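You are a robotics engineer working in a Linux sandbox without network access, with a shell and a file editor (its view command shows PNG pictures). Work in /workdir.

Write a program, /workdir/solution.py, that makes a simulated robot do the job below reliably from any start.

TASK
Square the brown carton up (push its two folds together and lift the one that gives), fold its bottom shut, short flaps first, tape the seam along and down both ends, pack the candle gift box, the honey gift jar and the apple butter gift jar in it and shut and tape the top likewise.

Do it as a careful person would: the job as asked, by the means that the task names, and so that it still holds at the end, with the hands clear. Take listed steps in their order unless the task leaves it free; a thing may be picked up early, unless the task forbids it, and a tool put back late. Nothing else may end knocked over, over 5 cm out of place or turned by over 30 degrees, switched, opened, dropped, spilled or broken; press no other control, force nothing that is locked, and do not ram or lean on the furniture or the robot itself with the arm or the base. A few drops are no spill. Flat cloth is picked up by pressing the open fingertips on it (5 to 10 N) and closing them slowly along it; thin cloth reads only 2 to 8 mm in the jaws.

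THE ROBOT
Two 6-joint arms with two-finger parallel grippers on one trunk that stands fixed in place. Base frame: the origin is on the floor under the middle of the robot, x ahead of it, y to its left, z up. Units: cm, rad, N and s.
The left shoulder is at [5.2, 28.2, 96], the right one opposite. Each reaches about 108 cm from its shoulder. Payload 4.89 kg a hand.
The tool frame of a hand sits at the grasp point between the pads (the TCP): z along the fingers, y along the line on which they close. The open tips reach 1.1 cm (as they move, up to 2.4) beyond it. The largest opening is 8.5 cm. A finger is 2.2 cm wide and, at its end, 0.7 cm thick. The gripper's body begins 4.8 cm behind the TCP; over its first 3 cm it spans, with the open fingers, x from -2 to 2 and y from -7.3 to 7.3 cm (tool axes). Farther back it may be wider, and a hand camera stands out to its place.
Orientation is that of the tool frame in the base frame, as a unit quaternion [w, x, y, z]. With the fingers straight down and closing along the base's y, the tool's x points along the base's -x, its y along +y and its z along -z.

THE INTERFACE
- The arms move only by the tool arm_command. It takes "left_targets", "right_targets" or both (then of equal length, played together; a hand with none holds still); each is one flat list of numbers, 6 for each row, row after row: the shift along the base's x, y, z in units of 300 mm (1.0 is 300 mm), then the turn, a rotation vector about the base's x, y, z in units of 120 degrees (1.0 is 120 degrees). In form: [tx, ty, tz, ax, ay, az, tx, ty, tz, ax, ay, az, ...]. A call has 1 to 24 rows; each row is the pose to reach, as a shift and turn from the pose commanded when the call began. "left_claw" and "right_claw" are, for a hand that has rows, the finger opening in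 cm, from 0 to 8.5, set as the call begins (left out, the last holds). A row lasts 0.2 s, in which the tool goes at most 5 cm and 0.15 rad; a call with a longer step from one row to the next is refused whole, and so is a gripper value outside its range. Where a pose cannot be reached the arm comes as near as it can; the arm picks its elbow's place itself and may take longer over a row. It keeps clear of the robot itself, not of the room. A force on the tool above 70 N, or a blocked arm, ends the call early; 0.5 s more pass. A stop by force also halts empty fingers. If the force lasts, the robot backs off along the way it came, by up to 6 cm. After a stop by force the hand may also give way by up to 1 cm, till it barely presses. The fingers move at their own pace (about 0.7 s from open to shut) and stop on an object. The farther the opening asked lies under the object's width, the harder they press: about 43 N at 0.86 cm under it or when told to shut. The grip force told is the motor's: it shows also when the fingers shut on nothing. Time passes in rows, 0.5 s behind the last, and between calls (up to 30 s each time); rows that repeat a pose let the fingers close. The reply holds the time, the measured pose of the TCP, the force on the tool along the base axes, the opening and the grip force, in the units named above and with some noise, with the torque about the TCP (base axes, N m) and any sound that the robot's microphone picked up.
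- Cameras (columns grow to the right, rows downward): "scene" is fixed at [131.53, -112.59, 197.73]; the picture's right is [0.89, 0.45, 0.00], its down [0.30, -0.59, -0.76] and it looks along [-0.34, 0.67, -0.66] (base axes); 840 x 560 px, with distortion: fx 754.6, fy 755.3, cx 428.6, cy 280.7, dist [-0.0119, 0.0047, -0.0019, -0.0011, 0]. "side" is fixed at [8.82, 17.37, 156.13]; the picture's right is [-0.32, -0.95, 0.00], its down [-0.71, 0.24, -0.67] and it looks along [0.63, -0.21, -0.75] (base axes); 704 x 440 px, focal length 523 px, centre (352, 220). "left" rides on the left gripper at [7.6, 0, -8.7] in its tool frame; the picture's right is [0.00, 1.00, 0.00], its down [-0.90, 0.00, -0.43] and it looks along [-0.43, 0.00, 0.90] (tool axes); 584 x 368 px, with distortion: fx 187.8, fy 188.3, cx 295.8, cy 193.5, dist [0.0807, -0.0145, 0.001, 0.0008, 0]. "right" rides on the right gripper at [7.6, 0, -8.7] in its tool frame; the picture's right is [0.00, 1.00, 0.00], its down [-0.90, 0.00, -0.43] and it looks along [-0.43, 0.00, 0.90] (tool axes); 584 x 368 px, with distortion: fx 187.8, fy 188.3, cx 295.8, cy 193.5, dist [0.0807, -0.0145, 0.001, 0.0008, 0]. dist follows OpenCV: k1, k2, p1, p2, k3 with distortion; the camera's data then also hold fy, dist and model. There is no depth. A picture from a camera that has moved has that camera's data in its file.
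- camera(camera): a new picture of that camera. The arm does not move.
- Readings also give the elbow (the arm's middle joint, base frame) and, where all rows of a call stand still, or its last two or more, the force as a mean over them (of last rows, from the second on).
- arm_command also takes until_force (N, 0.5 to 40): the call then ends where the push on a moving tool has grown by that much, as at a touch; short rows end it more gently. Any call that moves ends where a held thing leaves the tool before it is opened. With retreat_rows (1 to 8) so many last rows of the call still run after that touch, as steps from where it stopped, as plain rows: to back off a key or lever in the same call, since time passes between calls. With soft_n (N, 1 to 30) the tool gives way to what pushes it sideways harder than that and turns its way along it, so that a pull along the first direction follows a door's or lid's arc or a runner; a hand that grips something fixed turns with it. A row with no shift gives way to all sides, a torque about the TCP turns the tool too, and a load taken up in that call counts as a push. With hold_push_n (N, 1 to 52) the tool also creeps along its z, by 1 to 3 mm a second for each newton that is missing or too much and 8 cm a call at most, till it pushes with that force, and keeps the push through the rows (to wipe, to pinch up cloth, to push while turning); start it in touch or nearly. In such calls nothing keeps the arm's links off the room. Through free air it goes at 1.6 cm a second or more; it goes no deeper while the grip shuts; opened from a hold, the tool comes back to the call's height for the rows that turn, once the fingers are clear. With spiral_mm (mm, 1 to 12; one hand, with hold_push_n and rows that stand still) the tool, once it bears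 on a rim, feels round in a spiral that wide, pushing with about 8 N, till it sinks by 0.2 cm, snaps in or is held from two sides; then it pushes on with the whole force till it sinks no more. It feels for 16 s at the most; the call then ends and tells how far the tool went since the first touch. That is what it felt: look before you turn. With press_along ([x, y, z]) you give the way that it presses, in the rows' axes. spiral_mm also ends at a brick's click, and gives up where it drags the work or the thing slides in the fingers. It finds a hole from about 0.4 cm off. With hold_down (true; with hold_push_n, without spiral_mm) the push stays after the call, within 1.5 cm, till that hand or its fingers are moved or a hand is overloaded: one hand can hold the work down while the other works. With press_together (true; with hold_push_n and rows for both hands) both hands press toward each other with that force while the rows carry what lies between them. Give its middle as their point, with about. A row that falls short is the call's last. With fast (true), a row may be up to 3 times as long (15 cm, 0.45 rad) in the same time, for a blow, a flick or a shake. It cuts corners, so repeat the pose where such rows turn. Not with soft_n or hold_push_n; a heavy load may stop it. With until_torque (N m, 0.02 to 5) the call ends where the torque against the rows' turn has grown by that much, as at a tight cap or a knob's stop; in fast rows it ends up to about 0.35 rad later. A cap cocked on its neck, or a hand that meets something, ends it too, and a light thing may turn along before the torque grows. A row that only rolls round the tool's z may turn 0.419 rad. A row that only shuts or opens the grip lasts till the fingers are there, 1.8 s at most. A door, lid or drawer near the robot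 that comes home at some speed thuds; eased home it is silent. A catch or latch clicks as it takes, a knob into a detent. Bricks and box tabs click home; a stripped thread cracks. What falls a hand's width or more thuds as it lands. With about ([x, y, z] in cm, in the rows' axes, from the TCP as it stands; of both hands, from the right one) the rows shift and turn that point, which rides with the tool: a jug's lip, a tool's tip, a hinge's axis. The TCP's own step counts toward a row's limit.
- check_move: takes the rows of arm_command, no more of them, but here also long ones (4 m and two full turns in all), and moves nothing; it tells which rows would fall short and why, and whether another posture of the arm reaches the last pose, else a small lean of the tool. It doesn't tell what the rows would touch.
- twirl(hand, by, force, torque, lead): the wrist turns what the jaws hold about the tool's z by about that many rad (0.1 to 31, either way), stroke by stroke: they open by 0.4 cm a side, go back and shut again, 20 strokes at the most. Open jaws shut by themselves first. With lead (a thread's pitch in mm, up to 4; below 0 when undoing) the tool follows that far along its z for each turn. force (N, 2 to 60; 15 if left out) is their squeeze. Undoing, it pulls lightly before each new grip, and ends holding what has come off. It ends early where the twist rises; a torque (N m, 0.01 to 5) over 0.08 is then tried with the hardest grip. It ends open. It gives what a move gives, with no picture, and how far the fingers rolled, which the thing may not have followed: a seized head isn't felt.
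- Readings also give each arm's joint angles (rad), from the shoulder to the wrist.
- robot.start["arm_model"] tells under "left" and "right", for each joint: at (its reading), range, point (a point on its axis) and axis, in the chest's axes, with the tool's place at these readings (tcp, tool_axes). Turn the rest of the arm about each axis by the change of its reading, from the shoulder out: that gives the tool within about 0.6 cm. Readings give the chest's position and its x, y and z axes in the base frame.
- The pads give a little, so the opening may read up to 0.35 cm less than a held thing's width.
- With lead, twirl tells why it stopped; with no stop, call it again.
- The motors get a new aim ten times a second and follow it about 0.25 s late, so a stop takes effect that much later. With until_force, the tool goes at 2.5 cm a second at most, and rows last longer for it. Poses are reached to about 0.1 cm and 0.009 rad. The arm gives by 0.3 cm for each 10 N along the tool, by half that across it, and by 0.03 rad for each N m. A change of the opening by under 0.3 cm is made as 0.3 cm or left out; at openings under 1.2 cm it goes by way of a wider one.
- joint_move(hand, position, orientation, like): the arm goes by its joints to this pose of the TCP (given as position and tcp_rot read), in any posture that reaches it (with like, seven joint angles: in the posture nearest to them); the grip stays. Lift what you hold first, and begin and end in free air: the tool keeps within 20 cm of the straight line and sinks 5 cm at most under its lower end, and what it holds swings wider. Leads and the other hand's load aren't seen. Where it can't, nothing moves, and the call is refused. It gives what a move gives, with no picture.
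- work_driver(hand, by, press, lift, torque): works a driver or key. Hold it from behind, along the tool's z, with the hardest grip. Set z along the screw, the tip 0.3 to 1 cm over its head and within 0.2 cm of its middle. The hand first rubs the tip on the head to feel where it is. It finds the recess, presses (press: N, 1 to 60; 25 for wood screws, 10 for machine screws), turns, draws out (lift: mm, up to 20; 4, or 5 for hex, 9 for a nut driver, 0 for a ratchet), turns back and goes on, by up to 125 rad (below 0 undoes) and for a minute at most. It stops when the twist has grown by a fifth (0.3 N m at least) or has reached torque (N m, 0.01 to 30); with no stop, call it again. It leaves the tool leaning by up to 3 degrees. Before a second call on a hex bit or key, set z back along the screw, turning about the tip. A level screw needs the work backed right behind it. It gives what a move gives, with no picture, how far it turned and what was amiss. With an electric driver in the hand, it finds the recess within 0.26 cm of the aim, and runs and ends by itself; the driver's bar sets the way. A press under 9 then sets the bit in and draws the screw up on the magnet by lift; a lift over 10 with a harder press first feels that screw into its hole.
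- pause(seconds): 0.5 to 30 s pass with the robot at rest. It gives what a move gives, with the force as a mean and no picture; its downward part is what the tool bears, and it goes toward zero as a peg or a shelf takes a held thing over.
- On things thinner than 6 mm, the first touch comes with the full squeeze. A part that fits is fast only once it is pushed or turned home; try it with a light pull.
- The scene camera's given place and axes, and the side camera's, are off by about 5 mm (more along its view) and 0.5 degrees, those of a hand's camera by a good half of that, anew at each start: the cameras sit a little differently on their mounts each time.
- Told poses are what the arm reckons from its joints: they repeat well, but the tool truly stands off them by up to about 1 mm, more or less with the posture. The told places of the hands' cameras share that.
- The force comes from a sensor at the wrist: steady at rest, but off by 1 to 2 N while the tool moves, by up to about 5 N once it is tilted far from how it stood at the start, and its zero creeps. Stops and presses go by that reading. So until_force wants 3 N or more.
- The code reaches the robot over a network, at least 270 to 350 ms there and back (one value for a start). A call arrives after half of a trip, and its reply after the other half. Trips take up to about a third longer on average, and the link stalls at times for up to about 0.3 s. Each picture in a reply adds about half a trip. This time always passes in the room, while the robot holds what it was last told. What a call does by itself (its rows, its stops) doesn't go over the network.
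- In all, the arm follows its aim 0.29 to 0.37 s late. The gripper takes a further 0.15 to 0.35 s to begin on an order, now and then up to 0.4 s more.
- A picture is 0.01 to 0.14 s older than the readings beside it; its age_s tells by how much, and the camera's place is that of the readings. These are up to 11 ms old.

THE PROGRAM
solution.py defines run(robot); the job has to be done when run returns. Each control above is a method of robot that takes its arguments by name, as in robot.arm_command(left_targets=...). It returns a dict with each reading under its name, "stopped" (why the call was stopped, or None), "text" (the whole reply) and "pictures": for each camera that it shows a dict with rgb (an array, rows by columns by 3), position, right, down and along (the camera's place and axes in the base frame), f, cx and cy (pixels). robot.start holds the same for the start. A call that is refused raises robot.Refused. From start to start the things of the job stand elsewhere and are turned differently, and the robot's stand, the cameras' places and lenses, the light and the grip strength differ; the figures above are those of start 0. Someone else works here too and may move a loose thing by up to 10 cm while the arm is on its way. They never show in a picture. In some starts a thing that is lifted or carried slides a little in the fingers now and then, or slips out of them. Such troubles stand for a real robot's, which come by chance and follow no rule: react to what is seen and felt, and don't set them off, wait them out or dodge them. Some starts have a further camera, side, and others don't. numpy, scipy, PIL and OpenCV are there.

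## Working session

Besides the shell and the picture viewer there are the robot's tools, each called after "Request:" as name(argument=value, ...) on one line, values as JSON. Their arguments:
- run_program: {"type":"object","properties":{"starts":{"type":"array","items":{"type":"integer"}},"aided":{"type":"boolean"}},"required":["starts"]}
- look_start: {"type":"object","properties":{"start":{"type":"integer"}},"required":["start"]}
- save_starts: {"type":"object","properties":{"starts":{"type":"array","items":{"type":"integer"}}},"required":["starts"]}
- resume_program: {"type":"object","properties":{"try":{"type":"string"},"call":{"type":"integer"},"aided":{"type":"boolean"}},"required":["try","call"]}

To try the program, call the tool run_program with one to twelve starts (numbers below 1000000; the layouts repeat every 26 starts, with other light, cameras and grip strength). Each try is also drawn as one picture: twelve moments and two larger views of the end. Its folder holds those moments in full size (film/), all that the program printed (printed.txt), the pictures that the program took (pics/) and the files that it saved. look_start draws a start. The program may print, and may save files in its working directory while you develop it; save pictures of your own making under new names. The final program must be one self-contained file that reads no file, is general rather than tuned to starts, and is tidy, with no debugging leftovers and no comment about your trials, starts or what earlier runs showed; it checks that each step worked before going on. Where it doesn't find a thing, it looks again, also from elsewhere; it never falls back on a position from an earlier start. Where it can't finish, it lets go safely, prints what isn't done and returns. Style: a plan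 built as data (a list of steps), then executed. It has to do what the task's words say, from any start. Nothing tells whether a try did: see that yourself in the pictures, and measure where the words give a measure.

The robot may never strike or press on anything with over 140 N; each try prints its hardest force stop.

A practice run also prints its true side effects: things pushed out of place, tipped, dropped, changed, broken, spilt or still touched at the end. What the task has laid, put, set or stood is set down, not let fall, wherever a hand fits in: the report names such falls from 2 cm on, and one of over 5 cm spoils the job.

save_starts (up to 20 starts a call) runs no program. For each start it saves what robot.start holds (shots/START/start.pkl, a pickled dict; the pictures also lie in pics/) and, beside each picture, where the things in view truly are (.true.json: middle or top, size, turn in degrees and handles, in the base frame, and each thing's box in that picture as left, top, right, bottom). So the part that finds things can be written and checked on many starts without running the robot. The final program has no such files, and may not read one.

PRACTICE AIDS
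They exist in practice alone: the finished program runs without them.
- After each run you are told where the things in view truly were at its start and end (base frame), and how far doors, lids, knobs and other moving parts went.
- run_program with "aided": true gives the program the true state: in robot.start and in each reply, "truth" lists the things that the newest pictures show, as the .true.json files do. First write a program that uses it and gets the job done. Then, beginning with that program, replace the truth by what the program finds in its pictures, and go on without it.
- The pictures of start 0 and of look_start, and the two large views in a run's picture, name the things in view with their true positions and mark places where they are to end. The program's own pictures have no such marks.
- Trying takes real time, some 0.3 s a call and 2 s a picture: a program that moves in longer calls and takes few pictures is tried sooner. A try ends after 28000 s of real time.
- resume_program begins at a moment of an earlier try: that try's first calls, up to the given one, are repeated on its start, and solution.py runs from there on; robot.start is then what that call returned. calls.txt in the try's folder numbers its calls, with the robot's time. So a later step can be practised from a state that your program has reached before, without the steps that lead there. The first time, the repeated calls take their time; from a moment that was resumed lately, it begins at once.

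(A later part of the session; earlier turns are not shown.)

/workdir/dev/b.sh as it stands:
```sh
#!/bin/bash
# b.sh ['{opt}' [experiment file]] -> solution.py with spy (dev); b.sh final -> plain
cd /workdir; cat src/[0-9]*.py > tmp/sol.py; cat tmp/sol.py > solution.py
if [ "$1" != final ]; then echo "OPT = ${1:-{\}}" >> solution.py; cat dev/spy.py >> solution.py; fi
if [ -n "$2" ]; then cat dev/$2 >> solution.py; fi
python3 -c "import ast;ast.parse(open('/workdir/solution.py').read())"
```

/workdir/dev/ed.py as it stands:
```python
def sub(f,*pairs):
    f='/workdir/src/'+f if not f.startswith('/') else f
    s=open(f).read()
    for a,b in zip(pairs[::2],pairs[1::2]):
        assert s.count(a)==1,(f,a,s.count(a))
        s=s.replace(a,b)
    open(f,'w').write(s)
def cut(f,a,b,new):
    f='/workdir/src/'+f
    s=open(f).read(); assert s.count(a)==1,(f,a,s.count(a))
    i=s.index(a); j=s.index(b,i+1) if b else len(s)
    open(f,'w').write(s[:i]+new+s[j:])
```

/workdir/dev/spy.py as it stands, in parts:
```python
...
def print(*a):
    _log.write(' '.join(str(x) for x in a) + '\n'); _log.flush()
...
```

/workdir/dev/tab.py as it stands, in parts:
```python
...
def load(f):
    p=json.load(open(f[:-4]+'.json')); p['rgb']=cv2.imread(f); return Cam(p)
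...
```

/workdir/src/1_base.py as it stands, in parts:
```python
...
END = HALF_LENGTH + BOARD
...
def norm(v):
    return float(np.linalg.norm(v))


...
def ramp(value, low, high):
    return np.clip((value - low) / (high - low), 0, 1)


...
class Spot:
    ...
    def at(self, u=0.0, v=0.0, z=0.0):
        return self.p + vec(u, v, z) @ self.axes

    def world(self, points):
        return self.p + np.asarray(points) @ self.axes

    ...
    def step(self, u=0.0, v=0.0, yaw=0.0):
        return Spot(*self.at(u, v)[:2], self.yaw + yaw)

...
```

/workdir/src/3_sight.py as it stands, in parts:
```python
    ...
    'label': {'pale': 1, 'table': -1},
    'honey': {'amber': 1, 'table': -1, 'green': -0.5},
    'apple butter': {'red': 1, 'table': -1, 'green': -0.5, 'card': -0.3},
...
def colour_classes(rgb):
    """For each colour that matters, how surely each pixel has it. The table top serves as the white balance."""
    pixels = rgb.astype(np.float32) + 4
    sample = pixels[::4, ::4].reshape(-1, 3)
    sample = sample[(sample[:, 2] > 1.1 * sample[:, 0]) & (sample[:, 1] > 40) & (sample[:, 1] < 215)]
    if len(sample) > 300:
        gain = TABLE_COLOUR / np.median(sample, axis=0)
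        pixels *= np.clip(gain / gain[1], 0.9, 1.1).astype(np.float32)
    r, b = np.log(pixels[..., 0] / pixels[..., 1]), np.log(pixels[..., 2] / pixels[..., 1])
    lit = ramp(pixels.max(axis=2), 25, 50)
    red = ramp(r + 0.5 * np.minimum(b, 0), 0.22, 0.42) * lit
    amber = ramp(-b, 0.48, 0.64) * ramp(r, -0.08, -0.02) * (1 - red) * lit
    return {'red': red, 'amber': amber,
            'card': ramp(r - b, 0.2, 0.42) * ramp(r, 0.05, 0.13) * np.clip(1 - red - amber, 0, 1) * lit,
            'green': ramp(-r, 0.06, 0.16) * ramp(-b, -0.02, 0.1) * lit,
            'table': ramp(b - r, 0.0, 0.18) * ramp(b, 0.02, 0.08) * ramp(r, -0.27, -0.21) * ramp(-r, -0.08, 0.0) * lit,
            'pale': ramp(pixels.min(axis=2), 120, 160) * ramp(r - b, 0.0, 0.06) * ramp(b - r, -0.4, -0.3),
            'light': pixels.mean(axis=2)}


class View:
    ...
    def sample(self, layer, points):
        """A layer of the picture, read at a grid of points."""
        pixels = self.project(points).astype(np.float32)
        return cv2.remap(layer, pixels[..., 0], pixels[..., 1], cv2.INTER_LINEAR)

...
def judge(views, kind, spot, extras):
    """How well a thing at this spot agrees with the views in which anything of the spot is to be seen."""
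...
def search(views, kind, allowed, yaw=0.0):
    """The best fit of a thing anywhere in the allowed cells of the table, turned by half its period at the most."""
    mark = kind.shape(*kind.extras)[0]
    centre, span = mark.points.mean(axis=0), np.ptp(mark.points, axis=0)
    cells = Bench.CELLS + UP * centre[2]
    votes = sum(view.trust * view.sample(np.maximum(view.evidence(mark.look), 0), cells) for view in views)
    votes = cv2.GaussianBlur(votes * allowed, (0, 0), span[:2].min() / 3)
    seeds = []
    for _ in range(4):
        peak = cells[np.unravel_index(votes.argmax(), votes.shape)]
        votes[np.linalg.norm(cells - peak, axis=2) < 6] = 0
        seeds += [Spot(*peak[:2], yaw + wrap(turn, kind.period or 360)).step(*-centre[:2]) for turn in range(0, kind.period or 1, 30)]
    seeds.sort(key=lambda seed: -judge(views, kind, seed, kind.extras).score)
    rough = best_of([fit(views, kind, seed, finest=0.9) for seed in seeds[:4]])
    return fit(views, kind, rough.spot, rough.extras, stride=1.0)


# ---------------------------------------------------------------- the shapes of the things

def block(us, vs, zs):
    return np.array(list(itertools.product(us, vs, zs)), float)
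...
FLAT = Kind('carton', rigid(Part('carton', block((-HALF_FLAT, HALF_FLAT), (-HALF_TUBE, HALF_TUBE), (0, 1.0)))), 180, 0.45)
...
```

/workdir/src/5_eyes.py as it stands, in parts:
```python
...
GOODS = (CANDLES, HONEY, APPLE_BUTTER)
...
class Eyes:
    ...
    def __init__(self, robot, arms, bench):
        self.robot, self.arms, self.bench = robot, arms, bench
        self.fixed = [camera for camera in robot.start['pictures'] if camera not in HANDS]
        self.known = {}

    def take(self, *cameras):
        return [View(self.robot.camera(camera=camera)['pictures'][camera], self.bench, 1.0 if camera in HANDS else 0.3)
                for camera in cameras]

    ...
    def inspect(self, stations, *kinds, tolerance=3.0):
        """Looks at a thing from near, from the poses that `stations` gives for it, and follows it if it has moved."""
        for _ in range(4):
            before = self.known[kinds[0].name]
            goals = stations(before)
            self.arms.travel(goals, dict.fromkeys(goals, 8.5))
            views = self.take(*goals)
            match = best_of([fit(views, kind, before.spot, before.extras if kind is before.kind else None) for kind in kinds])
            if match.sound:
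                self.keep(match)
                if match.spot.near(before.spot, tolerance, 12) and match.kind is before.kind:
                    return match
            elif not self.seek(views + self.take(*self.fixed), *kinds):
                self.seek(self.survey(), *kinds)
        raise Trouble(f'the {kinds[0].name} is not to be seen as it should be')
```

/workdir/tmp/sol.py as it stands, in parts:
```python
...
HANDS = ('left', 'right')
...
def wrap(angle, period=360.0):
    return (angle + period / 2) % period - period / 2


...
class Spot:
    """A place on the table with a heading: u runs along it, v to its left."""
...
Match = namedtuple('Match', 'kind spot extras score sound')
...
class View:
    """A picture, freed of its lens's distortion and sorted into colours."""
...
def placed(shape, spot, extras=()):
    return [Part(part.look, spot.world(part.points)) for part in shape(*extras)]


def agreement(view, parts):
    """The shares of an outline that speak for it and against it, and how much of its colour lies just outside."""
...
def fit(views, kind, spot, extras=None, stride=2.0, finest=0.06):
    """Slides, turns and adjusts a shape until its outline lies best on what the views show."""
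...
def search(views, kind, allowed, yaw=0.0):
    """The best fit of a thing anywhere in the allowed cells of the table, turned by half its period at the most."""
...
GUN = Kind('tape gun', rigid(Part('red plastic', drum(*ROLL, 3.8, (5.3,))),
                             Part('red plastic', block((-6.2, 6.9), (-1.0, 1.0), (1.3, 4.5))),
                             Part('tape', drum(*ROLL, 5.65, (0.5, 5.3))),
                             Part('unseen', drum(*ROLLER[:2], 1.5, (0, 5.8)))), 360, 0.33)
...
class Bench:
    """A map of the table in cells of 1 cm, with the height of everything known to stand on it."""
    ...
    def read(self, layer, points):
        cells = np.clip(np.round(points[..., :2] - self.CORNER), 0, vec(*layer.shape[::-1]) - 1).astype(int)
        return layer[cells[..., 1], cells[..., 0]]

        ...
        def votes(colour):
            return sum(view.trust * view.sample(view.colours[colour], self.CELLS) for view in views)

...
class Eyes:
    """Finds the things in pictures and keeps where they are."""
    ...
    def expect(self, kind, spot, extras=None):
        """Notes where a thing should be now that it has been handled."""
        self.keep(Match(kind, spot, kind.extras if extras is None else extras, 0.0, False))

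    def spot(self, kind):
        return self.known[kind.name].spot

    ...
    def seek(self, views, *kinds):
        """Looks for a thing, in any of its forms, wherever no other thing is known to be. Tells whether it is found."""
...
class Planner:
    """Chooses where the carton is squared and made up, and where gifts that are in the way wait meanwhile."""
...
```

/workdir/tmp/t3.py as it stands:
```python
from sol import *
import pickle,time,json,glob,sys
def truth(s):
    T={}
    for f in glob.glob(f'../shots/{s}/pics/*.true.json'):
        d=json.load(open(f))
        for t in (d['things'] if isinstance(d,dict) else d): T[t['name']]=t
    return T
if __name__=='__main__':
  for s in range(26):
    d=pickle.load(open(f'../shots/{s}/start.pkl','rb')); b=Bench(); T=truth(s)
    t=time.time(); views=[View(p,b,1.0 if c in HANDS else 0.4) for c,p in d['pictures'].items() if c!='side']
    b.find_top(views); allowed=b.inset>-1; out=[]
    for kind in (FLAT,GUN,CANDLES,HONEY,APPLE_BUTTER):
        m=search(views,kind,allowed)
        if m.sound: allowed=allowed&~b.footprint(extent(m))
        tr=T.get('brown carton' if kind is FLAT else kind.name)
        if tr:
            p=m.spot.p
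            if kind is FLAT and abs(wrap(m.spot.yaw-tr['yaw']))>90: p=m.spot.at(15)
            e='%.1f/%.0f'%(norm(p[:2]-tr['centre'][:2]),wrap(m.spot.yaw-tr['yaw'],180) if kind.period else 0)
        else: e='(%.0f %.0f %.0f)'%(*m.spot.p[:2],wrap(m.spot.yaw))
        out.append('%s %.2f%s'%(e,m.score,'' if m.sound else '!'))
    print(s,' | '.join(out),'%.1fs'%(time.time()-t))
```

```bash
cd /workdir; cat runs/052_start14/pics/122_left.json | head -c 600; echo; head -14 runs/052_start14/calls.txt | cut -c1-120; cat runs/052_start9/printed.txt | head; ls runs/052_start14/pics | grep png | tail -42 | tr '\n' ' '
cat > tmp/off.py <<'E'
from sol import *
import pickle,json,glob,os,sys,time
from PIL import Image
import sol
KS=[k for k in vars(sol).values() if isinstance(k,Kind)]
def rundir(r): return sorted(glob.glob('/workdir/runs/%s*'%r))[-1]
def state(r,c=None):
    fs=sorted(glob.glob(rundir(r)+'/state_*.pkl'),key=lambda f:int(f.split('_')[-1][:-4]))
    f=fs[-1] if c is None else rundir(r)+'/state_%d.pkl'%c
    d=pickle.load(open(f,'rb')); b=Bench(); b.__dict__.update(d['bench'])
    e=Eyes.__new__(Eyes); e.bench=b; e.known={n:Match(KS[k],Spot(*s),x,0,False) for n,(k,s,x) in d['known'].items()}
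    p=Planner(e,b)
    if d['plan'][0]: p.square,p.work,p.busy=Spot(*d['plan'][0]),Spot(*d['plan'][1]),d['plan'][2]
    return b,e,p
def picfiles(r):
    return sorted((f for f in glob.glob(rundir(r)+'/pics/*.png') if not os.path.basename(f).startswith('000')),key=lambda f:int(os.path.basename(f).split('_')[0]))
def calls(r): return [json.loads(l) for l in open(rundir(r)+'/truth.jsonl')]
def pic(f):
    d=json.load(open(f[:-4]+'.json')); d['rgb']=np.array(Image.open(f).convert('RGB')); return d
def views(r,b,lo,hi=None):
    """views by the spy's call numbers"""
    out=[]
    for f,c in zip(picfiles(r)[-len(calls(r)):],calls(r)):
        if lo<=c[0]<=(hi or lo):
            v=View(pic(f),b,1.0 if c[1] in HANDS else 0.3); v.file=f; v.truth=c[2]; out.append(v)
    return out
def sh(m): return '%s %.1f %.1f %.0f %s s%.2f%s'%(m.kind.name[:6],*m.spot.p[:2],wrap(m.spot.yaw),[round(x) for x in m.extras],m.score,'' if m.sound else '!')
E
cat > tmp/t5.py <<'E'
from off import *
b,e,p=state('052_start14')
vs=views('052_start14',b,226,228); print([v.file for v in vs])
print(sh(fit(vs[:1],GUN,Spot(106,-39.5,88))), [agreement(v,placed(GUN.shape,Spot(106,-39.5,88))).round(2) for v in vs])
vs=views('052_start14',b,229,235); print([v.file[-14:] for v in vs])
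print(sh(fit(vs,GUN,Spot(106,-39.5,88))), [agreement(v,placed(GUN.shape,Spot(106,-39.5,88))).round(2) for v in vs])
print(sh(search(vs,GUN,b.inset>-2,30)))
E
cd tmp; python3 t5.py
```

```text
{"position": [45.83, 14.3, 110.84], "right": [0.6829, 0.7305, -0.001], "down": [0.4327, -0.4035, 0.8063], "along": [0.5885, -0.551, -0.5916], "f": 187.8, "cx": 295.8, "cy": 193.5, "fy": 188.3, "dist": [0.0807, -0.0145, 0.001, 0.0008, 0], "model": "radial", "age_s": 0.033}
1 0.3 s camera
2 0.9 s camera
3 1.6 s camera
4 6.9 s arm_command
5 7.2 s camera
6 7.9 s camera
7 11.9 s arm_command
8 12.3 s camera
9 12.9 s camera
10 13.7 s camera
11 22.5 s arm_command
12 27.7 s arm_command
13 28.1 s camera
14 29.8 s arm_command
188_right.png 191_right.png 202_right.png 204_right.png 215_right.png 217_right.png 228_left.png 229_right.png 231_right.png 233_right.png 244_right.png 246_right.png 257_right.png 259_right.png 270_right.png 271_scene.png 273_left.png 274_right.png 276_left.png 277_right.png 278_scene.png 280_right.png 281_scene.png 283_left.png 284_right.png 286_left.png 287_right.png 288_scene.png 290_right.png 291_scene.png 293_left.png 294_right.png 296_left.png 297_right.png 298_scene.png 300_right.png 301_scene.png 303_left.png 304_right.png 306_left.png 307_right.png 308_scene.png ['/workdir/runs/052_start14/pics/270_right.png', '/workdir/runs/052_start14/pics/271_scene.png']
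tape g 106.2 -39.8 89 [] s0.57 [array([0.65, 0.09, 0.01]), array([0.5 , 0.19, 0.05])]
['s/273_left.png', '/274_right.png', 's/276_left.png', '/277_right.png', '/278_scene.png']
tape g 106.1 -39.6 90 [] s0.44 [array([0.  , 0.02, 0.  ]), array([0.63, 0.07, 0.01]), array([0.42, 0.16, 0.  ]), array([0.62, 0.07, 0.  ]), array([0.5 , 0.19, 0.05])]
tape g 106.0 -39.6 90 [] s0.44
```

```bash
cd /workdir/tmp; cat > t5.py <<'E'
from off import *
b,e,p=state('052_start14')
vs=views('052_start14',b,229,235)
for yaw in (0,15,30,45,50,60,70):
    e.expect(GUN,Spot(100,-38,yaw)); t=time.time()
    print(yaw,e.seek(vs,GUN), sh(e.known[GUN.name]), '%.1f'%(time.time()-t))
print({k:(v.min(0).round(),v.max(0).round()) for k,v in b.things.items()})
E
python3 t5.py
```

```text
0 True tape g 106.0 -39.6 90 [] s0.44 0.2
15 False tape g 100.0 -38.0 15 [] s0.00! 0.2
30 True tape g 106.0 -39.6 90 [] s0.44 0.2
45 False tape g 100.0 -38.0 45 [] s0.00! 0.2
50 True tape g 106.0 -39.6 90 [] s0.44 0.2
60 True tape g 106.0 -39.6 90 [] s0.44 0.2
70 True tape g 106.0 -39.6 90 [] s0.44 0.2
{'honey gift jar': (array([35., 10., 74.]), array([40., 15., 80.])), 'candle gift box': (array([54., 24., 74.]), array([66., 29., 77.])), 'apple butter gift jar': (array([77., 16., 74.]), array([83., 21., 80.])), 'carton': (array([ 54., -19.,  74.]), array([81.,  8., 97.])), 'tape gun': (array([ 98., -46.,  74.]), array([111., -15.,  80.]))}
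```

```bash
cd /workdir; cat > tmp/t6.py <<'E'
from off import *
r=sys.argv[1]; lo,hi=int(sys.argv[2]),int(sys.argv[3]); sc=float(sys.argv[4]) if len(sys.argv)>4 else 0.8; cols=int(sys.argv[5]) if len(sys.argv)>5 else 3
ims=[]
for f,c in zip(picfiles(r)[-len(calls(r)):],calls(r)):
    if lo<=c[0]<=hi:
        im=cv2.imread(f); im=cv2.resize(im,(int(584*sc),int(368*sc)),interpolation=cv2.INTER_AREA if sc<1 else cv2.INTER_CUBIC)
        cv2.putText(im,'%d %s'%(c[0],c[1]),(5,18),0,0.6,(0,255,255),2); ims.append(im)
while len(ims)%cols: ims.append(ims[0]*0)
cv2.imwrite('a.png',np.vstack([np.hstack(ims[i:i+cols]) for i in range(0,len(ims),cols)]))
E
cat > dev/p.sh <<'E'
#!/bin/bash
# p.sh run fromcall tocall [scale cols]: pictures by the spy's call numbers -> tmp/a.png
cd /workdir/tmp; python3 t6.py "$@"
E
chmod +x dev/p.sh; dev/p.sh 052_start9 204 231 0.75 4
```

```text
(no output)
```

View /workdir/tmp/a.png

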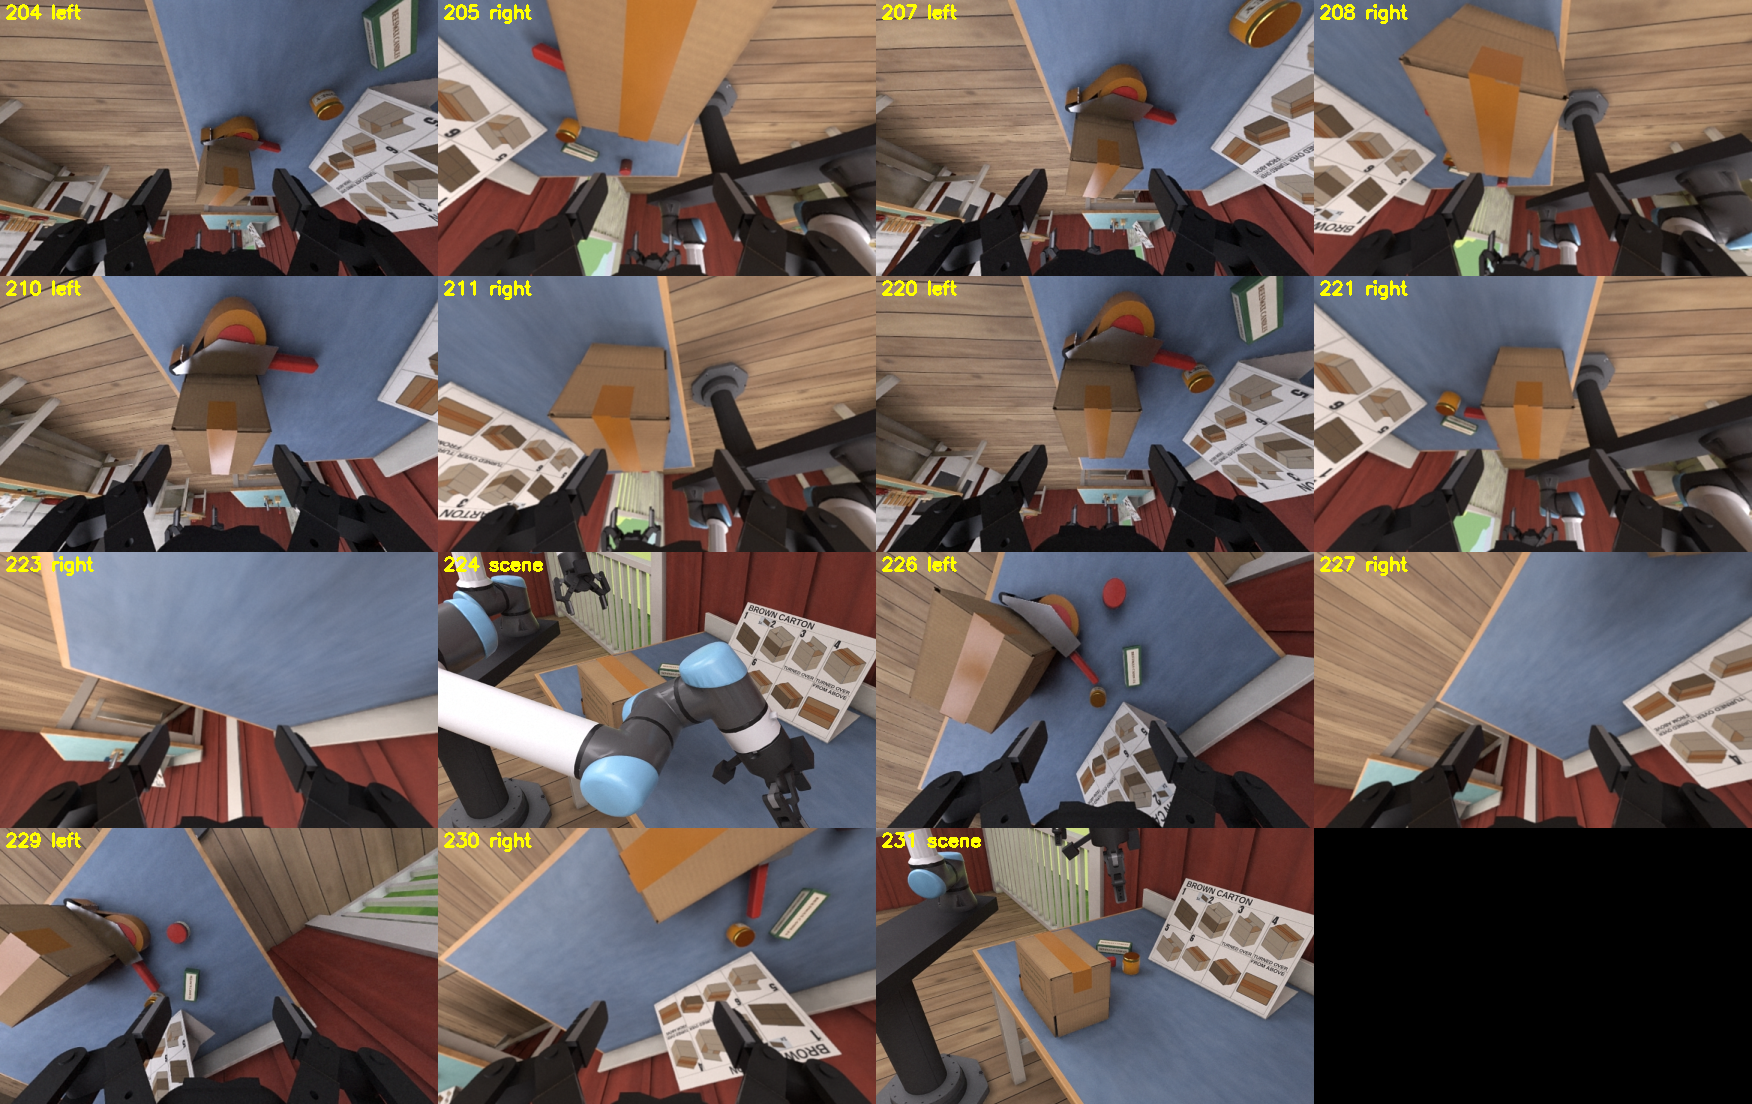

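```bash
cd /workdir/dev; cat > /tmp/e.py <<'E'
from ed import *
sub('3_sight.py',
"    'honey': {'amber': 1, 'table': -1, 'green': -0.5},",
"    'honey': {'amber': 1, 'gleam': 1, 'table': -1, 'green': -0.5},",
"            'light': pixels.mean(axis=2)}",
"            'gleam': ramp(pixels[..., :2].min(axis=2), 205, 235) * ramp(-b, 0.12, 0.25) * (1 - amber),\n            'blueness': b, 'light': pixels.mean(axis=2)}")
cut('3_sight.py',"    seeds = []\n","\n\n# ---------------------------------------------------------------- the shapes",
'''    rough = []
    for _ in range(5):
        peak = cells[np.unravel_index(votes.argmax(), votes.shape)]
        votes[np.linalg.norm(cells - peak, axis=2) < 6] = 0
        seeds = [Spot(*peak[:2], yaw + wrap(turn, kind.period or 360)).step(*-centre[:2]) for turn in range(0, kind.period or 1, 12)]
        rough.append(fit(views, kind, max(seeds, key=lambda seed: judge(views, kind, seed, kind.extras).score), finest=0.9))
    best = max(rough, key=lambda match: (views[0].bench.read(allowed, match.spot.world(centre)), match.sound, match.score))
    match = fit(views, kind, best.spot, best.extras, stride=1.0)
    return match._replace(sound=match.sound and views[0].bench.read(allowed, match.spot.world(centre)))
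''')
sub('5_eyes.py',
"        self.known = {}\n","        self.known, self.views = {}, []\n",
"            views = self.take(*goals)\n            match = best_of","            views = self.views = self.take(*goals)\n            match = best_of")
E
python3 /tmp/e.py; cd ..; dev/b.sh; cd tmp; python3 t5.py | head -7; python3 t3.py; cat > t7.py <<'E'
from off import *
b,e,p=state('052_start0'); vs=views('052_start0',b,0,10)
b.things={}; e.known={}
for k in (FLAT,GUN,*GOODS): print(e.seek(vs,k), sh(e.known[k.name]))
b,e,p=state('052_start9')
for c,sp in (((220,221),Spot(67,-6,-45)),((210,211),Spot(82.2,-21.9,-60)),((124,125),Spot(67.2,-6.4,-45))):
  vs=views('052_start9',b,*c); top=18.85
  for v,sign in zip(vs,(-1,1)):
    track=[(sign*END,top-d) for d in (7,6,5,4,3,2,1)]+[(sign*u,top) for u in range(10,-11,-3)]
    for layer in ('blueness','light'):
        g=np.array([[sp.at(u,w,z) for w in (-5.5,-4.5,-3.5,-1,0,1,3.5,4.5,5.5)] for u,z in track])
        s=v.sample(v.colours[layer],g)
        if layer=='light': s=np.log(s)
        print(c,sign,layer[:3],(s[:,3:6].mean(1)-np.median(s[:,[0,1,2,6,7,8]],axis=1)).round(2))
E
python3 t7.py
```

```text
0 True tape g 106.0 -39.6 90 [] s0.44 0.2
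15 False tape g 100.0 -38.0 15 [] s0.00! 0.2
30 True tape g 106.0 -39.6 90 [] s0.44 0.2
45 False tape g 100.0 -38.0 45 [] s0.00! 0.2
50 True tape g 106.0 -39.6 90 [] s0.44 0.2
60 True tape g 106.0 -39.6 90 [] s0.44 0.2
70 True tape g 106.0 -39.6 90 [] s0.44 0.2
0 7.7/0 0.82 | (102 -41 54) 0.50 | 0.2/1 0.36 | 0.5/0 0.47 | 44.3/0 0.59 0.9s
1 8.0/1 0.76 | (106 -52 53) 0.42 | 0.2/-0 0.32 | 0.6/0 0.55 | 0.4/0 0.73 0.8s
2 7.6/0 0.76 | (108 -54 39) 0.47 | 0.3/0 0.49 | 0.3/0 0.50 | 0.4/0 0.64 0.8s
3 (84 -17 73) 0.74 | (109 -54 72) 0.25! | 0.4/-0 0.50 | 0.5/0 0.49 | 0.4/0 0.76 0.8s
4 7.9/1 0.77 | (35 -89 6) 0.65 | 0.4/0 0.37 | 0.3/0 0.61 | 0.2/0 0.62 0.8s
5 7.9/1 0.70 | (110 -34 31) 0.31! | 0.6/-1 0.40 | 0.2/0 0.45 | 0.3/0 0.60 0.8s
6 7.7/-1 0.84 | (111 -38 64) 0.46 | 0.3/-0 0.34 | 0.4/0 0.51 | 0.3/0 0.57 0.8s
7 8.0/1 0.73 | (116 -47 40) 0.48 | 0.1/0 0.45 | 0.3/0 0.63 | 0.2/0 0.56 0.8s
8 7.6/0 0.75 | (103 -49 49) 0.34 | 0.4/-1 0.39 | 0.5/0 0.55 | 0.4/0 0.74 0.8s
9 7.6/1 0.84 | (117 -42 69) 0.63 | 0.4/0 0.44 | 0.1/0 0.66 | 0.2/0 0.52 0.8s
10 (82 -19 -72) 0.81 | (112 -45 61) 0.54 | 0.2/-1 0.39 | 0.1/0 0.60 | 0.2/0 0.75 0.8s
11 7.7/0 0.70 | (118 -21 -165) 0.27! | 0.2/0 0.31 | 0.6/0 0.44 | 0.3/0 0.62 0.8s
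12 8.0/-0 0.70 | (122 -40 170) 0.21! | 0.3/1 0.39 | 0.3/0 0.48 | 73.9/0 0.59 0.8s
13 7.7/1 0.68 | (39 -97 20) 0.62 | 0.2/-0 0.35 | 0.2/0 0.63 | 0.2/0 0.76 0.8s
14 7.6/-0 0.74 | (104 -36 73) 0.47 | 0.4/-0 0.49 | 0.3/0 0.57 | 0.3/0 0.64 0.6s
15 8.0/-1 0.77 | (102 -44 -130) 0.20! | 0.4/1 0.28 | 0.7/0 0.48 | 0.4/0 0.49 0.7s
16 7.7/0 0.75 | (97 -37 60) 0.55 | 0.1/-0 0.38 | 0.2/0 0.37 | 0.2/0 0.43 0.8s
17 8.0/0 0.83 | (124 -36 111) 0.22! | 0.4/1 0.44 | 0.4/0 0.63 | 0.4/0 0.56 0.8s
18 7.5/-1 0.89 | (122 -31 150) 0.28! | 0.1/0 0.40 | 0.1/0 0.44 | 0.2/0 0.63 0.8s
19 7.6/0 0.82 | (115 -36 75) 0.45 | 0.3/1 0.32 | 0.3/0 0.54 | 0.3/0 0.55 0.8s
20 7.9/0 0.81 | (102 -56 52) 0.33 | 0.3/0 0.51 | 0.3/0 0.65 | 0.3/0 0.77 0.8s
21 7.7/-1 0.83 | (108 -40 58) 0.46 | 0.4/-0 0.41 | 70.3/0 0.41 | 0.2/0 0.75 0.8s
22 7.9/-0 0.70 | (102 -49 55) 0.46 | 0.2/0 0.30 | 0.2/0 0.64 | 0.2/0 0.74 0.8s
23 7.5/0 0.89 | (96 -42 52) 0.45 | 0.1/-0 0.33 | 0.4/0 0.64 | 0.1/0 0.64 0.8s
24 7.5/1 0.83 | (130 -26 161) 0.24! | 0.1/-1 0.32 | 0.3/0 0.42 | 0.3/0 0.63 0.8s
25 8.0/0 0.83 | (57 16 -64) -0.12! | 0.4/0 0.35 | 0.6/0 0.41 | 0.6/0 0.65 0.8s
True carton 82.4 -9.5 -45 [] s0.84
True tape g 102.7 -41.5 54 [] s0.45
True candle 64.2 23.0 67 [] s0.41
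True honey  105.1 -29.2 0 [] s0.23
True apple  46.4 17.1 0 [] s0.51Traceback (most recent call last):
  File "/tmp/e.py", line 1, in <module>
    from ed import *
ModuleNotFoundError: No module named 'ed'
Traceback (most recent call last):
  File "/workdir/tmp/t7.py", line 12, in <module>
    s=v.sample(v.colours[layer],g)
               ~~~~~~~~~^^^^^^^
KeyError: 'blueness'
```

```bash
cd /workdir/dev; python3 - < /tmp/e.py; cd ..; dev/b.sh; cd tmp; python3 t5.py | head -7 | cut -c1-50; python3 t3.py | grep -E '!|[1-9][0-9]\.[0-9]/'; python3 t7.py
```

```text
0 True tape g 106.0 -39.6 90 [] s0.44 0.5
15 True tape g 106.1 -39.6 90 [] s0.44 0.5
30 True tape g 106.0 -39.6 90 [] s0.44 0.4
45 True tape g 106.0 -39.6 90 [] s0.44 0.5
50 True tape g 106.0 -39.6 90 [] s0.44 0.5
60 True tape g 106.0 -39.6 90 [] s0.44 0.5
70 True tape g 106.0 -39.6 90 [] s0.44 0.4
3 (84 -17 73) 0.74 | (109 -54 72) 0.25! | 0.4/-0 0.50 | 0.5/0 0.52 | 0.4/0 0.76 0.9s
5 7.9/0 0.70 | (110 -34 31) 0.31! | 0.6/-0 0.40 | 0.2/0 0.45 | 0.3/0 0.60 1.2s
12 7.9/-0 0.70 | (120 -33 -160) 0.16! | 0.3/1 0.39 | 0.3/0 0.48 | 73.9/0 0.59 1.2s
15 7.1/-0 0.77 | (101 -46 44) 0.29! | 0.3/1 0.29 | 0.7/0 0.48 | 0.4/0 0.49 1.1s
17 6.9/0 0.83 | (117 -25 -134) 0.12! | 0.4/2 0.44 | 0.4/0 0.64 | 0.4/0 0.56 1.1s
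20 7.9/0 0.81 | (120 -44 168) 0.33! | 0.2/0 0.51 | 0.3/0 0.65 | 0.3/0 0.77 1.2s
22 7.9/-0 0.70 | (65 7 179) -0.16! | 0.3/0 0.29 | 0.2/0 0.64 | 0.2/0 0.74 1.2s
24 7.6/1 0.83 | (113 -37 61) 0.30! | 0.1/-1 0.32 | 0.3/0 0.42 | 0.3/0 0.63 1.1s
25 8.0/0 0.83 | (64 19 -96) -0.13! | 0.4/1 0.35 | 0.6/0 0.42 | 0.6/0 0.65 0.9s
True carton 82.4 -9.6 -45 [] s0.84
True tape g 102.6 -41.5 54 [] s0.45
True candle 64.3 23.0 -113 [] s0.41
True honey  59.6 0.1 0 [] s0.42
True apple  46.4 17.1 0 [] s0.51
(220, 221) -1 blu [-0.   -0.18 -0.43 -0.39 -0.41 -0.38 -0.37 -0.4  -0.33 -0.29 -0.28 -0.25
 -0.2  -0.19]
(220, 221) -1 lig [-0.01 -0.07 -0.15 -0.14 -0.14 -0.12 -0.13 -0.14 -0.11 -0.05 -0.08 -0.06
 -0.05 -0.02]
(220, 221) 1 blu [-0.01 -0.49 -0.49 -0.52 -0.49 -0.49 -0.51 -0.43 -0.43 -0.46 -0.49 -0.51
 -0.54 -0.54]
(220, 221) 1 lig [ 0.01 -0.16 -0.17 -0.17 -0.14 -0.15 -0.11 -0.15 -0.15 -0.16 -0.16 -0.17
 -0.19 -0.17]
(210, 211) -1 blu [-0.01 -0.44 -0.49 -0.44 -0.45 -0.42 -0.4  -0.02  0.05  0.17  0.22  0.23
  0.24  0.23]
(210, 211) -1 lig [ 0.01 -0.14 -0.11 -0.09 -0.1  -0.07 -0.06  0.11  0.19  0.34  0.48  0.57
  0.6   0.56]
(210, 211) 1 blu [ 0.01 -0.23 -0.35 -0.36 -0.35 -0.35 -0.34 -0.63 -0.55 -0.44 -0.38 -0.25
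 -0.19 -0.13]
(210, 211) 1 lig [ 0.   -0.11 -0.16 -0.17 -0.16 -0.16 -0.16 -0.24 -0.21 -0.16 -0.12 -0.06
 -0.05  0.  ]
(124, 125) -1 blu [ 0.01  0.02  0.01  0.02  0.01  0.    0.    0.01 -0.07 -0.41 -0.19  0.03
 -0.03  0.03]
(124, 125) -1 lig [ 0.01 -0.01  0.    0.02  0.02 -0.02  0.    0.61 -0.3  -2.39 -2.45 -2.41
 -0.7  -0.37]
(124, 125) 1 blu [ 0.01  0.    0.    0.    0.01  0.01  0.   -0.02  0.    0.04  0.11 -0.12
 -0.08 -0.  ]
(124, 125) 1 lig [ 0.02  0.02  0.01  0.01  0.02  0.02  0.02  0.31  0.06 -0.4  -2.55 -1.78
 -0.81 -0.47]
```

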